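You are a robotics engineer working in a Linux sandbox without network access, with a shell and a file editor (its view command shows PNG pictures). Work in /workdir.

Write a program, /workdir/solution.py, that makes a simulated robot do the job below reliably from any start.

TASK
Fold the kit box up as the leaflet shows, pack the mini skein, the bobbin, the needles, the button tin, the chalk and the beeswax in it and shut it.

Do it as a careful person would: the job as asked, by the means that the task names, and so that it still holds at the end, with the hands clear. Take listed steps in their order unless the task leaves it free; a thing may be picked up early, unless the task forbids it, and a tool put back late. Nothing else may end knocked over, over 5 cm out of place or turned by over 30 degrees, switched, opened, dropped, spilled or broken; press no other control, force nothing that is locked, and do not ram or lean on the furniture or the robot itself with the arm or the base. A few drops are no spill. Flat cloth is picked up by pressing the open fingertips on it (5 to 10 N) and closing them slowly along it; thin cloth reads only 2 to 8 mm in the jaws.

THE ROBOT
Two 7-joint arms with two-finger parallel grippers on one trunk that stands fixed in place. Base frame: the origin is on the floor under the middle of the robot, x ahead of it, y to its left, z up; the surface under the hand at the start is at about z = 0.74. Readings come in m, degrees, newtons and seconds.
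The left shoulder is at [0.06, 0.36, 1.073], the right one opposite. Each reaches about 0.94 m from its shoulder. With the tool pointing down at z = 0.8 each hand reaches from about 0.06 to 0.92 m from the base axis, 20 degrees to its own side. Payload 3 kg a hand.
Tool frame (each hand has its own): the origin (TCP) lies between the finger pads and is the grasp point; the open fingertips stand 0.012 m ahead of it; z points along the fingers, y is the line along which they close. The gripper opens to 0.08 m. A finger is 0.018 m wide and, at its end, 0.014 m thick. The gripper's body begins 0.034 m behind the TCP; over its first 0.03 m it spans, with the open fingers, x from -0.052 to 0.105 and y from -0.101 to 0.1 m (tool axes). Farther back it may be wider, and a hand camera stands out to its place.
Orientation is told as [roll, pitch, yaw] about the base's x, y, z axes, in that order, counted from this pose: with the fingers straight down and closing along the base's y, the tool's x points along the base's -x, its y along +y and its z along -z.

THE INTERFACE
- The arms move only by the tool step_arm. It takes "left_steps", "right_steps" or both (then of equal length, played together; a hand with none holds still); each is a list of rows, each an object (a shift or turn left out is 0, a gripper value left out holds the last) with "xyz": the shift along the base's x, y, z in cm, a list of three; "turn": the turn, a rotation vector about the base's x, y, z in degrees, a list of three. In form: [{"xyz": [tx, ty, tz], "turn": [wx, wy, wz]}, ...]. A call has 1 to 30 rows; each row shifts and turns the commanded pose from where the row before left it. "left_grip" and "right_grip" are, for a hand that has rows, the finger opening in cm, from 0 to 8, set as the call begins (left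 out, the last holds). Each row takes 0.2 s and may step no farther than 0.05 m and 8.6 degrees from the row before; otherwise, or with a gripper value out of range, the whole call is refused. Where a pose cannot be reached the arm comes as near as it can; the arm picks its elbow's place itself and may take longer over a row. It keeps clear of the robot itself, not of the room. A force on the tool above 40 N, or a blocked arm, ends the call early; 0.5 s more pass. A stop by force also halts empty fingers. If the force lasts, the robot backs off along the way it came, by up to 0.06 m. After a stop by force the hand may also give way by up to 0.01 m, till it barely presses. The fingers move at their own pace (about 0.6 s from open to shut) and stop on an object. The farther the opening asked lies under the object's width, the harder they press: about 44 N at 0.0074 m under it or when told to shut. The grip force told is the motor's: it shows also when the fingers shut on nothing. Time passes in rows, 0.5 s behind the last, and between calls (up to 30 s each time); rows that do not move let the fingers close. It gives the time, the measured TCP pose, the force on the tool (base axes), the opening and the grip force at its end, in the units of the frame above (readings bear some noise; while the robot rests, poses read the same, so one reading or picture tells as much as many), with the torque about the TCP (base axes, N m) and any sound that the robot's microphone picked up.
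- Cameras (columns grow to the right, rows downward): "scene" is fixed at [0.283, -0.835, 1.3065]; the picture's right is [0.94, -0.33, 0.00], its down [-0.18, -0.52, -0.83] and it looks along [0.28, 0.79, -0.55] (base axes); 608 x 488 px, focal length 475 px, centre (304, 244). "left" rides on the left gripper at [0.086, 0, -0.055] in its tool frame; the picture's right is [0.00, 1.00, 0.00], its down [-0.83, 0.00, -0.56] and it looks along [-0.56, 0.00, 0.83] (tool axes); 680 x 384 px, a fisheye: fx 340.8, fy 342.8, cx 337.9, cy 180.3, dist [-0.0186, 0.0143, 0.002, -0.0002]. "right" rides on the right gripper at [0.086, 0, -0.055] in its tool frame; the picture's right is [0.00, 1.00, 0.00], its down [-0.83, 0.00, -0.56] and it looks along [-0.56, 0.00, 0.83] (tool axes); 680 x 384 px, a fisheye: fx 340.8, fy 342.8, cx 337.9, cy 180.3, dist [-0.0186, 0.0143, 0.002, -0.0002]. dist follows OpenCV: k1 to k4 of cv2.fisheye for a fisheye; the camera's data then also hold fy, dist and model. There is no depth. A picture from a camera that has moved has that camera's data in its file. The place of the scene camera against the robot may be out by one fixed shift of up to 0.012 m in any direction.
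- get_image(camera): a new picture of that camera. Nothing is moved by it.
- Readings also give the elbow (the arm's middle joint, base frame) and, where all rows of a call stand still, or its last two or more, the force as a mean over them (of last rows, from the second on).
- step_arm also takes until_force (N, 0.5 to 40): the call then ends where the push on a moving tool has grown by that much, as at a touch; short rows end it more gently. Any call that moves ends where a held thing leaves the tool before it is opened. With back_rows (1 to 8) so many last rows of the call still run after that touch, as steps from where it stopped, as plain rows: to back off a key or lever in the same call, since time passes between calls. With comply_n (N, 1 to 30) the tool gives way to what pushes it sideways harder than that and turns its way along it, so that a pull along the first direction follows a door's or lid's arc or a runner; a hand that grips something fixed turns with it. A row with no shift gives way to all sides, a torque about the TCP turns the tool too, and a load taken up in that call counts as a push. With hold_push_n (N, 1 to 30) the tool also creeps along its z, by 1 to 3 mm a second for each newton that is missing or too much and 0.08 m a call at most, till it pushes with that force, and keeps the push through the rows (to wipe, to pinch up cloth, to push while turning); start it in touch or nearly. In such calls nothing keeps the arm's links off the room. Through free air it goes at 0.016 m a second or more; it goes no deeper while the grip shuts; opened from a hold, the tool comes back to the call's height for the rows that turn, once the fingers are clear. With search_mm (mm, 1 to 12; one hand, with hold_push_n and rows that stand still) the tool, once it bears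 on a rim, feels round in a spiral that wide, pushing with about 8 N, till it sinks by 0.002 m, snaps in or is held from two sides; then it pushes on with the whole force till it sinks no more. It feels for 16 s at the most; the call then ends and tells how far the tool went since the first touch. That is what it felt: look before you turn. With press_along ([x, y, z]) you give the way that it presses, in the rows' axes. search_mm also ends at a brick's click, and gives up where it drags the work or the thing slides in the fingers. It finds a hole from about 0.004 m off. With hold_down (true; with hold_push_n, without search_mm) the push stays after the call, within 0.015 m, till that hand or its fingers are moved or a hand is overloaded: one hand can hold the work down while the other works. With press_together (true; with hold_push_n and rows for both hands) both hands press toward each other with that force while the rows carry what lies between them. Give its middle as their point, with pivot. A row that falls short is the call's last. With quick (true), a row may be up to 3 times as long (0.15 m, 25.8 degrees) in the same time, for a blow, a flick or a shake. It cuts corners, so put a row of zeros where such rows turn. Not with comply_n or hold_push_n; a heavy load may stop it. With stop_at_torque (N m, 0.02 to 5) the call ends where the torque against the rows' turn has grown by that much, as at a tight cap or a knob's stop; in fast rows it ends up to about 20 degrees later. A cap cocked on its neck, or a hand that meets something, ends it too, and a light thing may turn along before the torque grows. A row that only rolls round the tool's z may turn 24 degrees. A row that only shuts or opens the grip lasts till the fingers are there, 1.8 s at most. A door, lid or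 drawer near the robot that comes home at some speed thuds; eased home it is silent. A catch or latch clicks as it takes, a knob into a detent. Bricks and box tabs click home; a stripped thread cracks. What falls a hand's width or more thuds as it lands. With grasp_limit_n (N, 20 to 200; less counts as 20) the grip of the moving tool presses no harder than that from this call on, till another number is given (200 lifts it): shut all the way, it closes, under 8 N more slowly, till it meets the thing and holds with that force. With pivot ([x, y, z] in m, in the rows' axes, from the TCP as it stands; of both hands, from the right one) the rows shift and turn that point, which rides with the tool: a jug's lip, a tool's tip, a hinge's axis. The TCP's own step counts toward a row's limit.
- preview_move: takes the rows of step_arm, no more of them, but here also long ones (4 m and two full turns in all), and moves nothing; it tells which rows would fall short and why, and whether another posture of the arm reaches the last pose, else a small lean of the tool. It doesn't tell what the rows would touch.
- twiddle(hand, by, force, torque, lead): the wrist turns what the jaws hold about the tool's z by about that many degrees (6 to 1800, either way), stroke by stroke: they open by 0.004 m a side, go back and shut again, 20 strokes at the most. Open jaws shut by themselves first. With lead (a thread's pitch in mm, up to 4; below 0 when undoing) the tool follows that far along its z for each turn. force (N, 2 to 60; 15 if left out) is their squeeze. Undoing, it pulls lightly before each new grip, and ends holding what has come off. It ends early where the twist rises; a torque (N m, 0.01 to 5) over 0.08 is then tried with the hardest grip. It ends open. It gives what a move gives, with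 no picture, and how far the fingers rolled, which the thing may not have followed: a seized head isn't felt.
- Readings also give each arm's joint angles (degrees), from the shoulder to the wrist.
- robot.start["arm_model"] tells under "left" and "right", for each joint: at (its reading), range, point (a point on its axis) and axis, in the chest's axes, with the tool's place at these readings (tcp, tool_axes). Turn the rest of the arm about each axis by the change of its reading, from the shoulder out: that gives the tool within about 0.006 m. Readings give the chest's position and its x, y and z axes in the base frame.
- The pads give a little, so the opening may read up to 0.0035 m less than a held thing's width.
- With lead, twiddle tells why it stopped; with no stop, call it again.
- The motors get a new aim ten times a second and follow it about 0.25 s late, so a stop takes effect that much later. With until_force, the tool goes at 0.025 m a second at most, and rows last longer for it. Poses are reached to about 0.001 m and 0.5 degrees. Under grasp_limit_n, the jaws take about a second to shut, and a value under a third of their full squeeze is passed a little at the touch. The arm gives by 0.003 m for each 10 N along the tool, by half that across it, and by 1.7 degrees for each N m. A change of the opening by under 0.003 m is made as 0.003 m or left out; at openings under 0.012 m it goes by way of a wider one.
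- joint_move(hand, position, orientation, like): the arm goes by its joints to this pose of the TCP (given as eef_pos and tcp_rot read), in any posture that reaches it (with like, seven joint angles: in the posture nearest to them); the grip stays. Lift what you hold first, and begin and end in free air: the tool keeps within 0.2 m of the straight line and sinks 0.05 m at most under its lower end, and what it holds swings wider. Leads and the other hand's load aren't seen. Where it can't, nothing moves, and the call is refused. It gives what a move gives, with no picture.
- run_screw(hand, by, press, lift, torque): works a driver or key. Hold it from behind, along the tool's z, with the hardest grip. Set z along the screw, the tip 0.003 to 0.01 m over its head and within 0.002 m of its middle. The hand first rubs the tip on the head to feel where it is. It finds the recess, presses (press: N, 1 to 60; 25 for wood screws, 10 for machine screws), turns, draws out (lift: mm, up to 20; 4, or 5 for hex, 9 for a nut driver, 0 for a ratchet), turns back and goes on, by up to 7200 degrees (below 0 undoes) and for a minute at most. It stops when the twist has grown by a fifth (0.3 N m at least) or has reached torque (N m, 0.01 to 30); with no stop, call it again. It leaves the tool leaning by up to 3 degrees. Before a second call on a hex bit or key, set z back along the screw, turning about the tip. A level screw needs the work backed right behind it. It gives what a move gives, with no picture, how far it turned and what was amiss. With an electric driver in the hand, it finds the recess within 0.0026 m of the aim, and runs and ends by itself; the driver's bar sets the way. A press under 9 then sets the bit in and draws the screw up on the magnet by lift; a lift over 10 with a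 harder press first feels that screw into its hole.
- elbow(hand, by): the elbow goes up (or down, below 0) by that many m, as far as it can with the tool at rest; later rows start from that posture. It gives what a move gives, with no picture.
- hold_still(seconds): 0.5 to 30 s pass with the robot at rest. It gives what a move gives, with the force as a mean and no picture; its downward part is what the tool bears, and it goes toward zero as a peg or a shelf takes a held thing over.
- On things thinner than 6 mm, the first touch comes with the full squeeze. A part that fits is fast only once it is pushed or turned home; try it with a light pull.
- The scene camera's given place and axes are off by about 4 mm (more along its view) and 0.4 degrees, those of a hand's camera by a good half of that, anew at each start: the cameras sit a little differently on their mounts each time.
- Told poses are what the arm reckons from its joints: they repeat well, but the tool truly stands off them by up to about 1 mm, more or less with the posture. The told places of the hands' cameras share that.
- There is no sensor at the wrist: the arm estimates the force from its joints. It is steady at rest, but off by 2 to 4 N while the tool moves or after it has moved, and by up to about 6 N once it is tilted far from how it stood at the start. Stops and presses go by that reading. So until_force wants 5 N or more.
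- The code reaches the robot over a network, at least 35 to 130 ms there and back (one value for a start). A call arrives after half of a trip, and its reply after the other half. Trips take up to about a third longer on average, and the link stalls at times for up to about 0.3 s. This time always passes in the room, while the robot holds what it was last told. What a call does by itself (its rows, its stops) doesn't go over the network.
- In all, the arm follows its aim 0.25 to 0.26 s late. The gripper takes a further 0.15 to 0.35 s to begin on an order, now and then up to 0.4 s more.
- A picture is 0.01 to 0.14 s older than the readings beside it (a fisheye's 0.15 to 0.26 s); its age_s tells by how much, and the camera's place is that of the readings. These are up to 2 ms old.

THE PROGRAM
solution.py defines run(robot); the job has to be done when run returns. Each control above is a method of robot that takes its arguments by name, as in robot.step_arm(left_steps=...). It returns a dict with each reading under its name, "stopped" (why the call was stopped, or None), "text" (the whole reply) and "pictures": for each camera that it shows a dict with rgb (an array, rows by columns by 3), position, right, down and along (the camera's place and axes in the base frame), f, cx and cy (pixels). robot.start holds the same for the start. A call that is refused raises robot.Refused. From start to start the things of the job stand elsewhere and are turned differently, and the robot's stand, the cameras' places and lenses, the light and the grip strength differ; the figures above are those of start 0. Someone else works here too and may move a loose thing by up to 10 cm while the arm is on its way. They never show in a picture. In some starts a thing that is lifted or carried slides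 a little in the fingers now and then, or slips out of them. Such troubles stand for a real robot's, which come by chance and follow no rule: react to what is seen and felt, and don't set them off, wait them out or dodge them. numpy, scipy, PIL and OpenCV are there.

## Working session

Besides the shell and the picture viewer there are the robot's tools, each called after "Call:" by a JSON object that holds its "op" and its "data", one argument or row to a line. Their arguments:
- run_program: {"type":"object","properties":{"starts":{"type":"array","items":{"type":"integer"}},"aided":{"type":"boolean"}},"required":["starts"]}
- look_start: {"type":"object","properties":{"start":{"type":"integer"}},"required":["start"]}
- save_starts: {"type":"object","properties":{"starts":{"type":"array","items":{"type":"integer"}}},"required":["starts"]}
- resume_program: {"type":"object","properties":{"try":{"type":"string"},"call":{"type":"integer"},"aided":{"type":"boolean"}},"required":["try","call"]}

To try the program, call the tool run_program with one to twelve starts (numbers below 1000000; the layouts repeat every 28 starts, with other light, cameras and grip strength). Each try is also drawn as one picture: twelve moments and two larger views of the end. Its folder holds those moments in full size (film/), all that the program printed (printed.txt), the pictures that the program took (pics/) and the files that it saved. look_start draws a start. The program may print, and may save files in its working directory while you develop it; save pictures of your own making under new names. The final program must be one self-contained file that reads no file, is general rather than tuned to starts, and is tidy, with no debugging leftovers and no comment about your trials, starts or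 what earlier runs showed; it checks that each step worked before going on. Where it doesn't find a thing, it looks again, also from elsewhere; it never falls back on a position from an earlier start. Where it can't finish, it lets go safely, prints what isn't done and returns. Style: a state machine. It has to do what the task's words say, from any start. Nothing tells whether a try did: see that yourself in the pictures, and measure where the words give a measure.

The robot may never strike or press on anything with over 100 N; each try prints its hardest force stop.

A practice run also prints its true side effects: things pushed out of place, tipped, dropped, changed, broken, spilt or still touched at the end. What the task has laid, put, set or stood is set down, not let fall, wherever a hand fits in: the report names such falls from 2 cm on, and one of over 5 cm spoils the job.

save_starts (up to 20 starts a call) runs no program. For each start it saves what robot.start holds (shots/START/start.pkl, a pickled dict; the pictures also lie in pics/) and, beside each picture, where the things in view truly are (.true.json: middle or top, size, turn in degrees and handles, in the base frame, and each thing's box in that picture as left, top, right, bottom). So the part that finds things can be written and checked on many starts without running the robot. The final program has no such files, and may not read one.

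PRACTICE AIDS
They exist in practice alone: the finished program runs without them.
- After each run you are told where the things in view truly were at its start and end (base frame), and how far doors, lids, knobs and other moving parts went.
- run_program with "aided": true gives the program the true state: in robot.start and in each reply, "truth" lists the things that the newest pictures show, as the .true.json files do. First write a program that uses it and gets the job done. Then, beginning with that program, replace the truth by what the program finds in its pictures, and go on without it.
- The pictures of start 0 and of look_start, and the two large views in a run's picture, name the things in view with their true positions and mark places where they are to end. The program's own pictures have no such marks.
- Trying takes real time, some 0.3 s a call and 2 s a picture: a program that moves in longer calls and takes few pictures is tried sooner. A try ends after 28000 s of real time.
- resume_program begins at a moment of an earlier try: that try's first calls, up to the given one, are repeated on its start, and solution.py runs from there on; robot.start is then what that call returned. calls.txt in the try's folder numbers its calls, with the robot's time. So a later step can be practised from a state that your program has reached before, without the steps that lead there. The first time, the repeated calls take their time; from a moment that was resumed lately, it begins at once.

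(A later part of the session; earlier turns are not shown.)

```bash
cd /workdir && ls && wc -l src/*.py && cat mk.sh
```

```text
__pycache__
e.py
geo.py
kin.py
lib.py
mk.sh
mont.py
pics
res.py
runs
shots
solution.py
src
src_083
start0
steps.py
v
  301 src/a_base.py
  245 src/b_vision.py
  116 src/b_vision2.py
  384 src/c_fold.py
  102 src/c_pack.py
   73 src/c_plan.py
   74 src/c_shut.py
  333 src/d_job.py
  105 src/dev.py
 1733 total
#!/bin/bash
cd /workdir; cat src/a_base.py $(ls src/b_*.py src/c_*.py src/d_*.py 2>/dev/null) src/dev.py "$@" > solution.py; python3 -m py_compile solution.py
```

```bash
cd /workdir && cat src/a_base.py
```

```text
"""Fold the kit box up as the leaflet shows, pack the six things in it and shut it.

Work is planned in the box frame: the origin lies on the table under the middle of the box's
floor, u runs across the box away from the robot, v from the lid toward the front wall, z up.
A hand's pose is the point between its fingertips together with its rotation matrix.
"""
from typing import NamedTuple

import cv2
import numpy as np
from scipy.optimize import least_squares
from scipy.spatial.transform import Rotation

LEFT, RIGHT = "left", "right"
HANDS = (LEFT, RIGHT)
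OTHER = {LEFT: RIGHT, RIGHT: LEFT}
OWN_SIDE = {LEFT: 1, RIGHT: -1}
NEAR, FAR = -1, 1
BACK, FRONT = -1, 1

TABLE_Z = 0.74
TIP = 0.012          # from the TCP to the fingertips
FINGER = 0.009       # half a finger's width
FINGER_THICK = 0.014

# The blank, from crease to crease.
HALF_CARD = 0.0015
HALF_U, HALF_V = 0.1015, 0.1065
WALL = 0.053
EAR_V = 0.103
WALL_TOP = 0.0067
INNER = 0.051
BACK_WALL = 0.0525
LID = 0.203
LID_U = 0.097
WING = 0.045
WING_V = -0.26
FLAP = 0.045
LID_END = HALF_V + BACK_WALL + LID


# ---------------------------------------------------------------------------------- geometry

def sind(a):
    return np.sin(np.radians(a))


def cosd(a):
    return np.cos(np.radians(a))


def heading(a):
    return np.array([cosd(a), sind(a)])


def turn(axis, degrees):
    return Rotation.from_euler(axis, degrees, degrees=True).as_matrix()


DOWN = np.diag([-1.0, 1.0, -1.0])


def tool(yaw=0.0, lean_u=0.0, lean_v=0.0):
    """Fingers down, closing along v at yaw 0, the wrist leaning toward +u and +v."""
    return turn("x", -lean_v) @ turn("y", lean_u) @ turn("z", yaw) @ DOWN


def across(hand, lean=0.0):
    """Fingers closing along u, with the camera and the lean on the hand's own side."""
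    return tool(-90 * OWN_SIDE[hand], 0, OWN_SIDE[hand] * lean)


def at(u, v, z, rotation):
    return np.array([u, v, z], float), rotation


def shifted(pose, du=0.0, dv=0.0, dz=0.0):
    return pose[0] + [du, dv, dz], pose[1]


def pad_at(u, vz, lean, offset=0.0, up=0.0):
    """Fingers closing along v; the hand's point `offset` along the jaws and `up` the finger
    from the fingertips lies at (u, *vz)."""
    return np.array([u, *vz]) - turn("x", -lean) @ [0, offset, up], tool(0, 0, lean)


class Frame:
    """A place and turn on the table top."""

    def __init__(self, x=0.0, y=0.0, yaw=0.0):
        self.x, self.y, self.yaw = float(x), float(y), float(yaw)
        self.origin = np.array([x, y, TABLE_Z])
        self.axes = turn("z", yaw)

    def to_base(self, points):
        return np.asarray(points, float) @ self.axes.T + self.origin

    def from_base(self, points):
        return (np.asarray(points, float) - self.origin) @ self.axes

    def pose_to_base(self, pose):
        return self.to_base(pose[0]), self.axes @ pose[1]

    def pose_from_base(self, pose):
        return self.from_base(pose[0]), self.axes.T @ pose[1]

    def distance(self, other):
        """How far the blank's ends would go from here to there."""
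        ends = [[0, 0.2, 0], [0, -0.4, 0]]
        return np.linalg.norm(self.to_base(ends) - other.to_base(ends), axis=1).max()

    def toward(self, other, share):
        return Frame(*(a + (b - a) * share for a, b in
                       zip((self.x, self.y, self.yaw), (other.x, other.y, other.yaw))))


# -------------------------------------------------------------------------------------- arms

class Setback(Exception):
    """A step did not go as planned."""


class Chain:
    """An arm's joints. Its swivel is how far the elbow is turned from upright to the left."""

    FOLDED = 0.238   # from shoulder to wrist, with the elbow a little short of its stop

    def __init__(self, start, hand):
        model = start["arm_model"][hand]
        chest, axes = np.array(start["chest position"]), np.array(start["chest axes"])
        self.rest = np.array(model["at"])
        self.limits = np.array(model["range"]).T
        self.points = chest + np.array(model["point"]) @ axes
        self.axes = np.array(model["axis"]) @ axes
        self.tcp = chest + np.array(model["tcp"]) @ axes
        self.rotation = (np.array(model["tool_axes"]) @ axes).T

    def forward(self, angles):
        """The TCP, the tool's rotation and a point on each joint's axis."""
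        turns = Rotation.from_rotvec(self.axes * (angles - self.rest)[:, None], degrees=True).as_matrix()
        rotation, shift, points = np.eye(3), np.zeros(3), []
        for point, joint in zip(self.points, turns):
            points.append(rotation @ point + shift)
            shift = shift + rotation @ (point - joint @ point)
            rotation = rotation @ joint
        return rotation @ self.tcp + shift, rotation @ self.rotation, np.array(points)

    @staticmethod
    def swivel(points):
        shoulder, elbow, wrist = points[[1, 3, 5]]
        left = np.cross([0, 0, 1], wrist - shoulder)
        up = np.cross(wrist - shoulder, left)
        out = elbow - shoulder
        return np.degrees(np.arctan2(out @ left / np.linalg.norm(left), out @ up / np.linalg.norm(up)))

    def eased(self, tip, rotation):
        """The hand's rotation, leaned away from the shoulder as far as the folded arm needs it."""
        way = tip - self.points[0]
        along = (self.tcp - self.points[5]) @ self.rotation[:, 2]
        aside = np.linalg.norm(np.cross(self.tcp - self.points[5], self.rotation[:, 2]))
        lean = Rotation.from_rotvec(np.cross([0, 0, 1], way) / np.hypot(*way[:2]), degrees=True).as_matrix()
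        for _ in range(35):
            flange = way - (TIP + along) * rotation[:, 2]
            outward = way * [1, 1, 0] - rotation[:, 2] * (way[:2] @ rotation[:2, 2])
            if np.linalg.norm(flange - aside * outward / np.linalg.norm(outward)) > self.FOLDED:
                break
            rotation = lean @ rotation
        return rotation

    def solve(self, tcp, rotation, swivel):
        """Joint angles for that pose and swivel with the elbow above the arm, or None."""
        def errors(angles):
            place, axes, points = self.forward(angles)
            return np.r_[place - tcp, 0.3 * Rotation.from_matrix(axes @ rotation.T).as_rotvec(),
                         0.002 * (self.swivel(points) - swivel), 1e-6 * angles[2]]

        way = tcp - self.points[0]
        bearing = np.degrees(np.arctan2(way[1], way[0])) * np.sign(self.axes[0, 2])
        bounds = self.limits + [[3], [-3]]
        bounds[:, 4] = -100, 100
        for roll in (-45, -150, 60):
            fit = least_squares(errors, [bearing, 20, 0, 110, 0, 50, roll], max_nfev=40, bounds=bounds)
            if np.linalg.norm(fit.fun[:6]) < 0.001:
                return fit.x
        return None


class Arms:
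    """Moves the hands through poses given in `frame`."""

    MAX_ROWS = 30
    ROW_TURN = 8.0

    def __init__(self, robot):
        self.robot = robot
        self.reply = robot.start
        self.frame = Frame()
        self.clicked = False
        self.turning_y = 0.38  # beyond this the left hand keeps its yaw, for the room's wall is near
        self.chains = {hand: Chain(robot.start, hand) for hand in HANDS}
        self.aim = {hand: self.tcp(hand) for hand in HANDS}

    def call(self, name, **arguments):
        try:
            self.reply = getattr(self.robot, name)(**arguments)
        except self.robot.Refused as refusal:
            raise Setback(f"{name} was refused: {refusal}") from refusal
        self.clicked |= "click" in self.reply["text"]
        return self.reply

    def tcp(self, hand):
        rotation = turn("xyz", self.reply[hand + "_tcp_rot"]) @ DOWN
        return np.array(self.reply[hand + "_eef_pos"]), rotation

    def tip_pose(self, tcp):
        return self.frame.pose_from_base((tcp[0] + TIP * tcp[1][:, 2], tcp[1]))

    def pose(self, hand):
        """Where the hand is."""
        return self.tip_pose(self.tcp(hand))

    def aimed(self, hand):
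        """Where the hand was told to be."""
        return self.tip_pose(self.aim[hand])

    def force(self, hand):
        reading = self.reply.get(hand + "_mean force", self.reply[hand + "_ft_force"])
        return np.array(reading) @ self.frame.axes

    def opening(self, hand):
        return self.reply[hand + "_gripper_width"]

    def swivel(self, hand):
        return Chain.swivel(self.chains[hand].forward(np.array(self.reply[hand + "_joint angles"]))[2])

    def tcp_for(self, hand, pose, may_lean=True):
        tip, rotation = self.frame.pose_to_base(pose)
        if may_lean:
            rotation = self.chains[hand].eased(tip, rotation)
        return tip - TIP * rotation[:, 2], rotation

    def rows(self, paths, step, may_lean):
        """Cuts the hands' paths into rows, so that they pass their poses together."""
        count = max(len(path) for path in paths.values())
        rows = {hand: [] for hand in paths}
        now = {hand: self.aim[hand] for hand in paths}
        for k in range(count):
            legs = {}
            for hand, path in paths.items():
                tcp, rotation = self.tcp_for(hand, path[min(k, len(path) - 1)], may_lean)
                swing = Rotation.from_matrix(rotation @ now[hand][1].T).as_rotvec(degrees=True)
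                legs[hand] = tcp - now[hand][0], swing
                now[hand] = tcp, rotation
            parts = 1 + int(max(max(np.linalg.norm(shift) / step, np.linalg.norm(swing) / self.ROW_TURN)
                                for shift, swing in legs.values()) - 1e-6)
            for hand, (shift, swing) in legs.items():
                row = {"xyz": (shift * 100 / parts).tolist(), "turn": (swing / parts).tolist()}
                rows[hand] += [row] * parts
        return rows, now

    def move(self, paths, grip=None, step=0.04, may_lean=True, **options):
        """Runs each hand through its list of poses; `grip` gives openings in metres."""
        rows, ends = self.rows(paths, step, may_lean)
        options.update({hand + "_grip": 100 * width for hand, width in (grip or {}).items()})
        for first in range(0, len(next(iter(rows.values()))), self.MAX_ROWS):
            steps = {hand + "_steps": rows[hand][first:first + self.MAX_ROWS] for hand in rows}
            reply = self.call("step_arm", **steps, **options)
            short = [hand for hand in rows if hand + " hand out of reach" in reply["text"]]
            if reply["stopped"] or short:
                for hand in HANDS if reply["stopped"] else rows:
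                    self.aim[hand] = self.tcp(hand)
                raise Setback(reply["stopped"] or f"the {short[0]} hand fell short")
        self.aim.update(ends)

    def creep(self, poses, grip, step, rest=0):
        """A short move on the table top, where a fingertip's chatter can trip the force stop."""
        for tries_left in (2, 1, 0):
            try:
                return self.move({hand: [pose] * (1 + rest) for hand, pose in poses.items()}, grip, step)
            except Setback:
                if not tries_left:
                    raise

    def travel(self, hand, pose, swivel):
        """Goes through free air by the joints and arrives with the elbow at that swivel."""
        tcp, rotation = self.tcp_for(hand, pose)
        angles = self.chains[hand].solve(tcp, rotation, swivel)
        if angles is None:
            raise Setback(f"the {hand} hand has no posture for its goal")
        reply = self.call("joint_move", hand=hand, position=tcp.tolist(), like=angles.tolist(),
                          orientation=Rotation.from_matrix(rotation @ DOWN).as_euler("xyz", degrees=True).tolist())
        if reply["stopped"]:
            self.aim = {each: self.tcp(each) for each in HANDS}
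            raise Setback(reply["stopped"])
        self.aim[hand] = tcp, rotation

    def set_grip(self, hand, width, rows=5, **options):
        self.move({hand: [self.aimed(hand)] * rows}, {hand: width}, may_lean=False, **options)

    def wait(self, seconds):
        self.call("hold_still", seconds=seconds)
```

```bash
cd /workdir && cat src/c_fold.py
```

```text
# ----------------------------------------------------------------------------------- folding

CLEAR_Z = 0.11
SQUEEZE_N = 24       # keeps a card's edge on the pad that lifts it
GIVE_PER_N = 0.0005  # how far an arm gives sideways
TIPPING = 11         # degrees by which the tray is tipped to get a finger under an edge
LEAST_X = 0.42       # nearer than this a raised hand crowds its own shoulder


def home(arms, hand):
    """Where a hand waits with its camera on the box."""
    x, y, _ = arms.frame.to_base([0, {LEFT: 0.2, RIGHT: -0.34}[hand], 0])
    return arms.frame.pose_from_base(at(max(x, LEAST_X), y, TABLE_Z + 0.2, across(hand)))


def off_the_wall(arms, pose):
    """The nearest pose from which the left hand can turn without meeting the room's wall."""
    return shifted(pose, dv=min(0, arms.turning_y - arms.frame.to_base(pose[0])[1]))


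def fly(arms, hand, pose, swivel=0):
    """Travels to a pose in free air, from wherever the hand hovers."""
    if arms.aim[hand][0][1] > arms.turning_y + 0.01:
        arms.move({hand: [off_the_wall(arms, arms.aimed(hand))]})
    arms.travel(hand, off_the_wall(arms, pose), swivel)


def go_home(arms, hands=HANDS):
    for hand in hands:
        if np.linalg.norm(arms.aimed(hand)[0] - home(arms, hand)[0]) > 0.03:
            fly(arms, hand, home(arms, hand))
    arms.move({hand: [home(arms, hand)] * 2 for hand in hands}, dict.fromkeys(hands, 0.08))


def lane(hand, v=0.0):
    """Where a hand waits while the left one works on the near side and the right on the far."""
    own = OWN_SIDE[hand]
    return at(-0.14 * own, v + 0.2 * own, 0.16, tool(-45 * own))


def back_off(arms):
    """Takes the hands up and apart, one that holds the card last, lest the card springs away."""
    poses = {hand: arms.pose(hand) for hand in HANDS}
    apart = poses[LEFT][0][:2] - poses[RIGHT][0][:2]
    apart *= 0.04 / np.linalg.norm(apart) if np.linalg.norm(apart) < 0.35 else 0

    def rise(hand):
        z = poses[hand][0][2]
        return [shifted(poses[hand], *apart * OWN_SIDE[hand] * share, max(least, height - z))
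                for share, least, height in ((0.3, 0.03, 0.08), (1, 0.05, 0.14))]

    holding = [hand for hand in HANDS if 0.001 < arms.opening(hand) < 0.015]
    free = [hand for hand in HANDS if hand not in holding]
    for hands in filter(None, [free] + [[hand] for hand in holding]):
        if hands[0] in holding:
            arms.set_grip(hands[0], 0.04, grasp_limit_n=FIRM_N)
        try:
            arms.move({hand: rise(hand) for hand in hands}, step=0.02)
        except Setback:
            if min(arms.pose(hand)[0][2] for hand in hands) < 0.075:
                raise
    v = {hand: pose[0][1] for hand, pose in poses.items()}
    if v[LEFT] - v[RIGHT] < 0.1:
        arms.move({hand: [lane(hand, (v[LEFT] + v[RIGHT]) / 2)] for hand in HANDS})
    go_home(arms)


def drag_blank(arms, way):
    """Presses a fingertip on the floor and one on the lid and takes the blank along `way`."""
    spots = {LEFT: (0, 0.06), RIGHT: (0, -0.24)}

    def press(hand, z, frame=arms.frame):
        pose = at(*spots[hand], z, tool(-45 * OWN_SIDE[hand]))
        return arms.frame.pose_from_base(frame.pose_to_base(pose))

    arms.move({hand: [press(hand, 0.1), press(hand, 0.006)] for hand in HANDS}, dict.fromkeys(HANDS, 0))
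    arms.move({hand: [press(hand, 0.001)] * 3 for hand in HANDS}, step=0.001)
    arms.move({hand: [press(hand, 0.001, frame) for frame in way] for hand in HANDS}, step=0.01)
    arms.frame = way[-1]
    arms.move({hand: [shifted(arms.aimed(hand), dz=dz) for dz in (0, 0.01, 0.1)] for hand in HANDS})


def lift_arc(width, squeezed):
    """(reach, height, tilt) of a pad that squeezes a panel's edge and lifts it, while the
    hand tilts just enough for its other finger to keep the card behind the crease down."""
    for angle in (1.5, 3, *range(5, 26, 2), 28, 31, 35, 40, 45, 50, 55, 55):
        height = width * sind(angle)
        reach = squeezed - width * (1 - cosd(angle)) - HALF_CARD * sind(angle)
        tilt = np.degrees(np.arcsin((height - 0.0035) / 0.09))
        yield reach + 0.006 * max(0, angle - 20) / 35, height - 0.002 * angle / 55, min(tilt, 10)


class SideFold:
    """Stands a side wall or a wing up. One hand bars the way on the opposite side; the other
    lifts the panel's edge with a pad and then bends it far enough over to stay upright."""

    # The squeeze makes the far arm give upward and the near one downward.
    SINK = {LEFT: -0.0003, RIGHT: -0.0035}

    def __init__(self, arms, side, crease, width, v, other_is_flat):
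        self.arms, self.side, self.crease, self.width, self.v = arms, side, crease, width, v
        self.other_is_flat = other_is_flat
        self.worker, self.helper = (LEFT, RIGHT) if side == NEAR else (RIGHT, LEFT)
        self.edge = crease + width
        self.radius = width - 0.012
        self.grip = {self.worker: 0.08, self.helper: 0 if other_is_flat else 0.08}

    def pad(self, reach, z, tilt):
        own, side = OWN_SIDE[self.worker], self.side
        jaw = turn("x", -own * 10) @ turn("y", -side * tilt) @ [-side * 0.04, 0, 0]
        return jaw + [side * reach, self.v, z + FINGER * sind(10)], tool(-90 * own, -side * tilt, own * 10)

    def bar(self, gap, z):
        if self.other_is_flat:
            return at(-self.side * (self.edge + FINGER + gap), self.v, FINGER_THICK * sind(17) + z,
                      tool(0, 0, OWN_SIDE[self.helper] * 17))
        return at(-self.side * (self.crease + HALF_CARD + FINGER + gap), self.v, 0.001 + z, tool(0, -self.side * 9, 0))

    def push(self, reach, z):
        return at(self.side * (reach + FINGER), self.v, z, tool())

    def bend(self, angle):
        reach, z = self.radius * heading(angle) + 0.0005 * heading(angle + 90)
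        return self.push(self.crease + reach, HALF_CARD + z)

    def bent_angle(self):
        u, _, z = self.arms.pose(self.worker)[0]
        return np.degrees(np.arctan2(z - HALF_CARD, abs(u) - FINGER - self.crease) + HALF_CARD / self.radius)

    def close_in(self, poses):
        """Brings the bar down and against the card while the worker passes these five poses."""
        arms, worker, helper = self.arms, self.worker, self.helper
        skim = -0.0003 if self.other_is_flat else 0.0015
        arms.travel(RIGHT, lane(RIGHT, self.v), np.interp(self.v, [WING_V, 0], [-45, -25]))
        arms.move({hand: [lane(hand, self.v)] for hand in HANDS})
        arms.move({worker: poses[:3], helper: [self.bar(0.012, 0.14), self.bar(0.007, 0.02), self.bar(0.007, 0.004)]},
                  self.grip)
        arms.creep({worker: poses[3], helper: self.bar(0.007, skim)}, self.grip, 0.0008)
        arms.creep({worker: poses[4], helper: self.bar(-0.001, skim)}, self.grip, 0.0017)

    def squeeze(self, depth):
        self.arms.creep({self.worker: self.pad(self.edge - depth, self.SINK[self.worker], -3),
                         self.helper: self.bar(-depth, self.SINK[self.helper] - 0.0007)}, self.grip, 0.002, rest=2)
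        return (self.arms.force(RIGHT)[0] - self.arms.force(LEFT)[0]) / 2

    def lift_edge(self):
        arms, worker, helper, edge = self.arms, self.worker, self.helper, self.edge
        self.close_in([self.pad(edge + gap, z, -3) for gap, z in
                       ((0.011, 0.14), (0.007, 0.02), (0.007, 0.004), (0.007, 0), (-0.001, -0.0003))])
        depth = 0.0105
        force = self.squeeze(depth)
        if force < SQUEEZE_N / 3:
            raise Setback("the card's edges are not between the hands")
        if force < SQUEEZE_N - 2:
            depth += min(0.005, (SQUEEZE_N - force) * GIVE_PER_N)
            self.squeeze(depth)
        arms.move({worker: [self.pad(reach, z + 0.7 * self.SINK[worker], tilt)
                            for reach, z, tilt in lift_arc(self.width, edge - depth)]}, step=0.01)
        if abs(arms.force(helper)[0]) < 7:
            raise Setback("the edge slipped off the pad")
        arms.move({worker: [self.pad(edge - 0.009, 0.68 * self.width, 0), self.pad(edge + 0.001, 0.05, 0),
                            self.push(edge + 0.004, 0.045), self.push(edge + 0.004, 0.006)],
                   helper: [self.bar(-0.001, -0.001)]}, step=0.02)

    def run(self, angle, overbend, seconds):
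        """Folds the panel on from the angle at which it stands."""
        arms, worker, helper, crease, width = self.arms, self.worker, self.helper, self.crease, self.width
        if angle < 15:
            self.lift_edge()
        else:
            self.close_in([self.push(self.edge + 0.007, z) for z in (0.14, 0.02, 0.006, 0.006, 0.006)])
        rising = [self.push(crease + width * cosd(a) - 0.002, max(0.006, width * sind(a) - 0.017))
                  for a in (25, 30, 40, 50, 60, 70, 80)]
        arms.move({worker: rising, helper: [self.bar(-0.003, self.SINK[helper] / 2 - 0.001)]}, step=0.01)
        arms.move({worker: [self.bend(a) for a in (*np.linspace(90, overbend, 10), overbend, overbend)]}, step=0.01)
        aim = overbend
        for _ in range(round(seconds / 3)):
            aim = np.clip(aim + np.clip(overbend - self.bent_angle(), -4, 4), overbend - 5, overbend + 10)
            arms.move({worker: [self.bend(aim)] * 12}, step=0.001)
        outside = self.push(crease + 0.024, self.radius)
        arms.move({worker: [self.bend(a) for a in np.linspace(overbend, 90, 6)] + [outside],
                   helper: [self.bar(-0.001, -0.001)]}, step=0.01)
        arms.move({worker: [outside, self.push(crease + 0.024, CLEAR_Z)],
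                   helper: [self.bar(0.012, 0.006), self.bar(0.012, CLEAR_Z)]})
        arms.move({hand: [shifted(arms.aimed(hand), du=-0.02 * OWN_SIDE[hand], dz=0.04), lane(hand, self.v)]
                   for hand in HANDS})


def wall_grip(hand, side, v, z=0.025, out=0.0):
    return at(side * (HALF_U + out), v, z, across(hand, 12))


def take_wall(arms, hand, side, end):
    """Pinches a side wall toward that end."""
    v = end * 0.07
    arms.travel(hand, wall_grip(hand, side, v, CLEAR_Z), 0)
    arms.move({hand: [wall_grip(hand, side, v, 0.062, 0.003)]}, {hand: 0.04})
    arms.move({hand: [wall_grip(hand, side, v, 0.025, 0.003)]}, may_lean=False)
    arms.move({hand: [wall_grip(hand, side, v)] * 6}, {hand: 0}, may_lean=False)
    if not 0.001 < arms.opening(hand) < 0.005:
        raise Setback("the side wall is not in the jaws")


def leave_wall(arms, hand):
    pose = arms.aimed(hand)
    arms.set_grip(hand, 0.04, rows=3)
    arms.move({hand: [shifted(pose, dz=z - pose[0][2]) for z in (0.062, CLEAR_Z)]})


def tipped(pose, share):
    """A pose that rides with the tray while its far side is raised by that share of TIPPING."""
    pivot, rotation = np.array([-LID_U - WING, 0, 0]), turn("y", -TIPPING * share)
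    return pivot + rotation @ (pose[0] - pivot), rotation @ pose[1]


def fold_ear(arms, side, end):
    """One hand takes the side wall and keeps it, the other sweeps its ear well past square."""
    worker = LEFT if end == FRONT else RIGHT
    helper = OTHER[worker]

    def sweep(angle, z=0.024, gap=0.0):
        along = np.array([-side * sind(angle), end * cosd(angle), 0])
        normal = np.array([side * cosd(angle), end * sind(angle), 0])
        off = HALF_CARD + gap + 0.016 * abs(normal[0]) + FINGER * abs(normal[1])
        return np.array([side * HALF_U, end * EAR_V, z]) + 0.035 * along + off * normal, across(worker, 5)

    arms.travel(worker, sweep(0, CLEAR_Z, 0.024), 0)
    arms.set_grip(worker, 0, rows=1)
    take_wall(arms, helper, side, -end)
    arms.move({worker: [sweep(0, gap=0.024)]}, may_lean=False)
    angles = np.linspace(0, 155, 14)
    arms.move({worker: [sweep(a) for a in angles] + [sweep(angles[-1])] * 2}, step=0.012, may_lean=False)
    arms.wait(3)
    arms.move({worker: [sweep(a) for a in angles[:6:-1]] + [sweep(80, gap=0.008), sweep(80, CLEAR_Z, 0.008)]},
              step=0.02)


def front_point(wall, top, inner, reach, off):
    """(v, z) of the inner wall's point `reach` from its crease and `off` toward its outer face."""
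    total = wall + top + inner
    return (np.array([HALF_V, HALF_CARD]) + WALL * heading(wall) + WALL_TOP * heading(wall + top)
            + reach * heading(total) + off * heading(total - 90))


FRONT_U, HALF_OPEN = 0.055, 0.02


def before_front():
    return pad_at(FRONT_U, (0.275, 0.11), 20, HALF_OPEN)


def raise_front(arms):
    """The right hand, on the far wall, tips the tray so that a left finger gets under the front's
    edge and stands the front wall up."""
    u, half, held = FRONT_U, HALF_OPEN, arms.aimed(RIGHT)
    length = WALL + WALL_TOP + INNER
    edge_rise = (LID_U + WING + u) * sind(TIPPING)

    def scoop(angle, lean, z=0.0):
        if angle + lean < 90:
            return pad_at(u, front_point(angle, 0, 0, INNER, HALF_CARD) + [0, z], lean, half, 0.016)
        return pad_at(u, front_point(angle, 0, 0, INNER - 0.016, HALF_CARD), lean, half)

    arms.move({RIGHT: [tipped(held, 1)] * 3}, step=0.01)
    under = scoop(0, 30, edge_rise)
    arms.move({LEFT: [shifted(under, dv=0.03, dz=0.03), shifted(under, dv=0.025), shifted(under, dv=-0.001)]},
              step=0.02)
    shares = np.linspace(1, 0, 7)[1:]
    arms.move({LEFT: [scoop(np.degrees(np.arcsin(edge_rise * (1 - s) / length)), 30, edge_rise * s)
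                      for s in shares],
               RIGHT: [tipped(held, s) for s in shares]})
    arms.move({LEFT: [scoop(a, np.interp(a, [40, 90], [30, 15])) for a in [*range(25, 95, 5), 90, 90]]},
              step=0.01)
    arms.wait(2)
    arms.move({LEFT: [scoop(a, 20) for a in (80, 70, 60, 50, 40)]
               + [pad_at(u, vz, 20, half) for vz in ((0.215, 0.06), (0.215, 0.11))] + [before_front()]}, step=0.02)


def roll_front(arms):
    """With the right hand still on the far wall, the left one bends the wall top over the
    ears first, then swings the inner wall down and takes the double wall in its jaws."""
    u, half = FRONT_U, HALF_OPEN

    def back(wall, top, inner, reach, lean, lead=0.0):
        off = HALF_CARD - lead + FINGER_THICK / 2 * abs(sind(wall + top + inner + lean))
        return pad_at(u, front_point(wall, top, inner, reach, off), lean, -half - FINGER_THICK / 2)

    def pad(total, lean, thick=0.0):
        return pad_at(u, front_point(90, 90, total - 180, 0.04, HALF_CARD), lean, -half - thick)

    arms.move({LEFT: [pad_at(u, (0.215, 0.05), 25, -half - FINGER_THICK / 2)]
               + [back(wall, 0, 0, 0.024, 25) for wall in range(40, 100, 10)]}, step=0.01)
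    arms.move({LEFT: [back(90, top, 5, np.interp(top, [30, 90], [0.018, 0.026]),
                           np.interp(top, [30, 90], [25, 15]), 0.004) for top in range(3, 93, 3)]}, step=0.005)
    arms.move({LEFT: [back(90, 80, inner, 0.036, 12, 0.002) for inner in range(20, 53, 3)]
               + [pad(222, 10, 0.004), pad(230, 6), pad(240, 3), pad(250, 0), pad(250, 0)]}, step=0.002)
    arms.move({LEFT: [front_grip(u, 0.0135)] * 8}, {LEFT: 0}, step=0.002)
    if arms.opening(LEFT) < 0.007:
        raise Setback("the double wall is not in the jaws")


def front_grip(u, z, dv=0.0):
    return at(u, HALF_V - WALL_TOP / 2 + dv, z, tool())


def latch_front(arms):
    """The jaws squeeze the inner wall over the slots and the palm presses its tabs home."""
    u = arms.aimed(LEFT)[0][0]
    arms.clicked = False
    for rock in (0.003, 0.006, 0.006):
        for _ in range(4):
            if arms.opening(LEFT) < 0.01:
                break
            arms.move({LEFT: [front_grip(u, z) for z in (0.016, 0.008, 0.008, 0.0135)]}, {LEFT: 0}, step=0.002)
        arms.move({LEFT: [front_grip(u, 0.0125)] * 3}, {LEFT: 0.014})
        arms.move({LEFT: [front_grip(u, 0)] + [front_grip(u, -0.001)] * 3}, {LEFT: 0.005}, step=0.002)
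        if not arms.clicked:
            arms.move({LEFT: [front_grip(u, -0.001, dv) for dv in (-rock, rock, 0)]}, step=0.001)
        arms.move({LEFT: [front_grip(u, 0.0115)]}, step=0.004)
        if arms.clicked:
            return
    raise Setback("the tabs did not click")


def take_front(arms):
    arms.move({LEFT: [front_grip(0, CLEAR_Z), front_grip(0, 0.02)]}, {LEFT: 0.03})
    arms.set_grip(LEFT, 0.005)
    if not 0.007 < arms.opening(LEFT) < 0.012:
        raise Setback("the front wall is not in the jaws")


def slide_tray(arms, goal, hands):
    """These hands, of which one holds the tray, take it to `goal`."""
    if arms.frame.distance(goal) > 0.005:
        arms.move({hand: [arms.frame.pose_from_base(goal.pose_to_base(arms.aimed(hand)))] for hand in hands}, step=0.02)
        arms.frame = goal


def leave_front(arms):
    pose = arms.aimed(LEFT)
    arms.move({LEFT: [pose] * 4 + [shifted(pose, dz=CLEAR_Z)]}, {LEFT: 0.024})


def lid_point(wall, lid=0.0, reach=LID, off=0.0):
    """(v, z) of the lid's point `reach` from its crease and `off` toward its outer face."""
    return (np.array([-HALF_V, HALF_CARD]) + BACK_WALL * heading(180 - wall)
            + reach * heading(180 - wall - lid) + off * heading(270 - wall - lid))


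def flap_grip(wall, lean=0.0, u=0.0):
    """Holds the flap while the lid stands at that angle."""
    return pad_at(u, lid_point(wall) + 0.026 * heading(90 - lean), lean)


def raise_lid(arms):
    """The left hand, on the far wall, tips the tray so that a right finger gets under the
    flap. That hand stands back wall and lid up, then lays them back by the flap, which folds."""
    u, half, held = 0.05, HALF_OPEN, arms.aimed(LEFT)
    edge_rise = (LID_U + WING + u) * sind(TIPPING)

    def scoop(angle, lean, z=0.0):
        if angle + lean < 90:
            return pad_at(u, lid_point(angle, 0, LID + FLAP, HALF_CARD) + [0, z], -lean, -half, 0.016)
        return pad_at(u, lid_point(angle, 0, LID + FLAP - 0.018, HALF_CARD), -lean, -half)

    under = scoop(0, 30, edge_rise)
    arms.travel(RIGHT, shifted(under, dv=-0.03, dz=0.1), 0)
    arms.move({LEFT: [tipped(held, 1)] * 3, RIGHT: [arms.aimed(RIGHT)]}, {RIGHT: 2 * half}, step=0.01)
    arms.move({RIGHT: [shifted(under, dv=-0.03, dz=0.03), shifted(under, dv=-0.025), shifted(under, dv=0.001)]},
              step=0.02)
    shares = np.linspace(1, 0, 7)[1:]
    rise = np.degrees(edge_rise / (BACK_WALL + LID + FLAP))
    arms.move({RIGHT: [scoop(rise * (1 - s), 30, edge_rise * s) for s in shares],
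               LEFT: [tipped(held, s) for s in shares]})
    arms.move({RIGHT: [scoop(a, np.interp(a, [55, 88], [30, 0])) for a in (*range(10, 90, 5), 88)]}, step=0.02)
    arms.move({RIGHT: [flap_grip(90, 0, u)] * 7}, {RIGHT: 0})
    if not 0.001 < arms.opening(RIGHT) < 0.006:
        raise Setback("the flap is not in the jaws")
    arms.move({RIGHT: [flap_grip(a, 0, u) for a in range(85, -5, -5)] + [flap_grip(-0.3, 4, u)] * 5}, step=0.02)
    pose = flap_grip(0, 0, u)
    arms.move({RIGHT: [pose] * 4 + [shifted(pose, dz=CLEAR_Z)]}, {RIGHT: 0.08})
    leave_wall(arms, LEFT)
```

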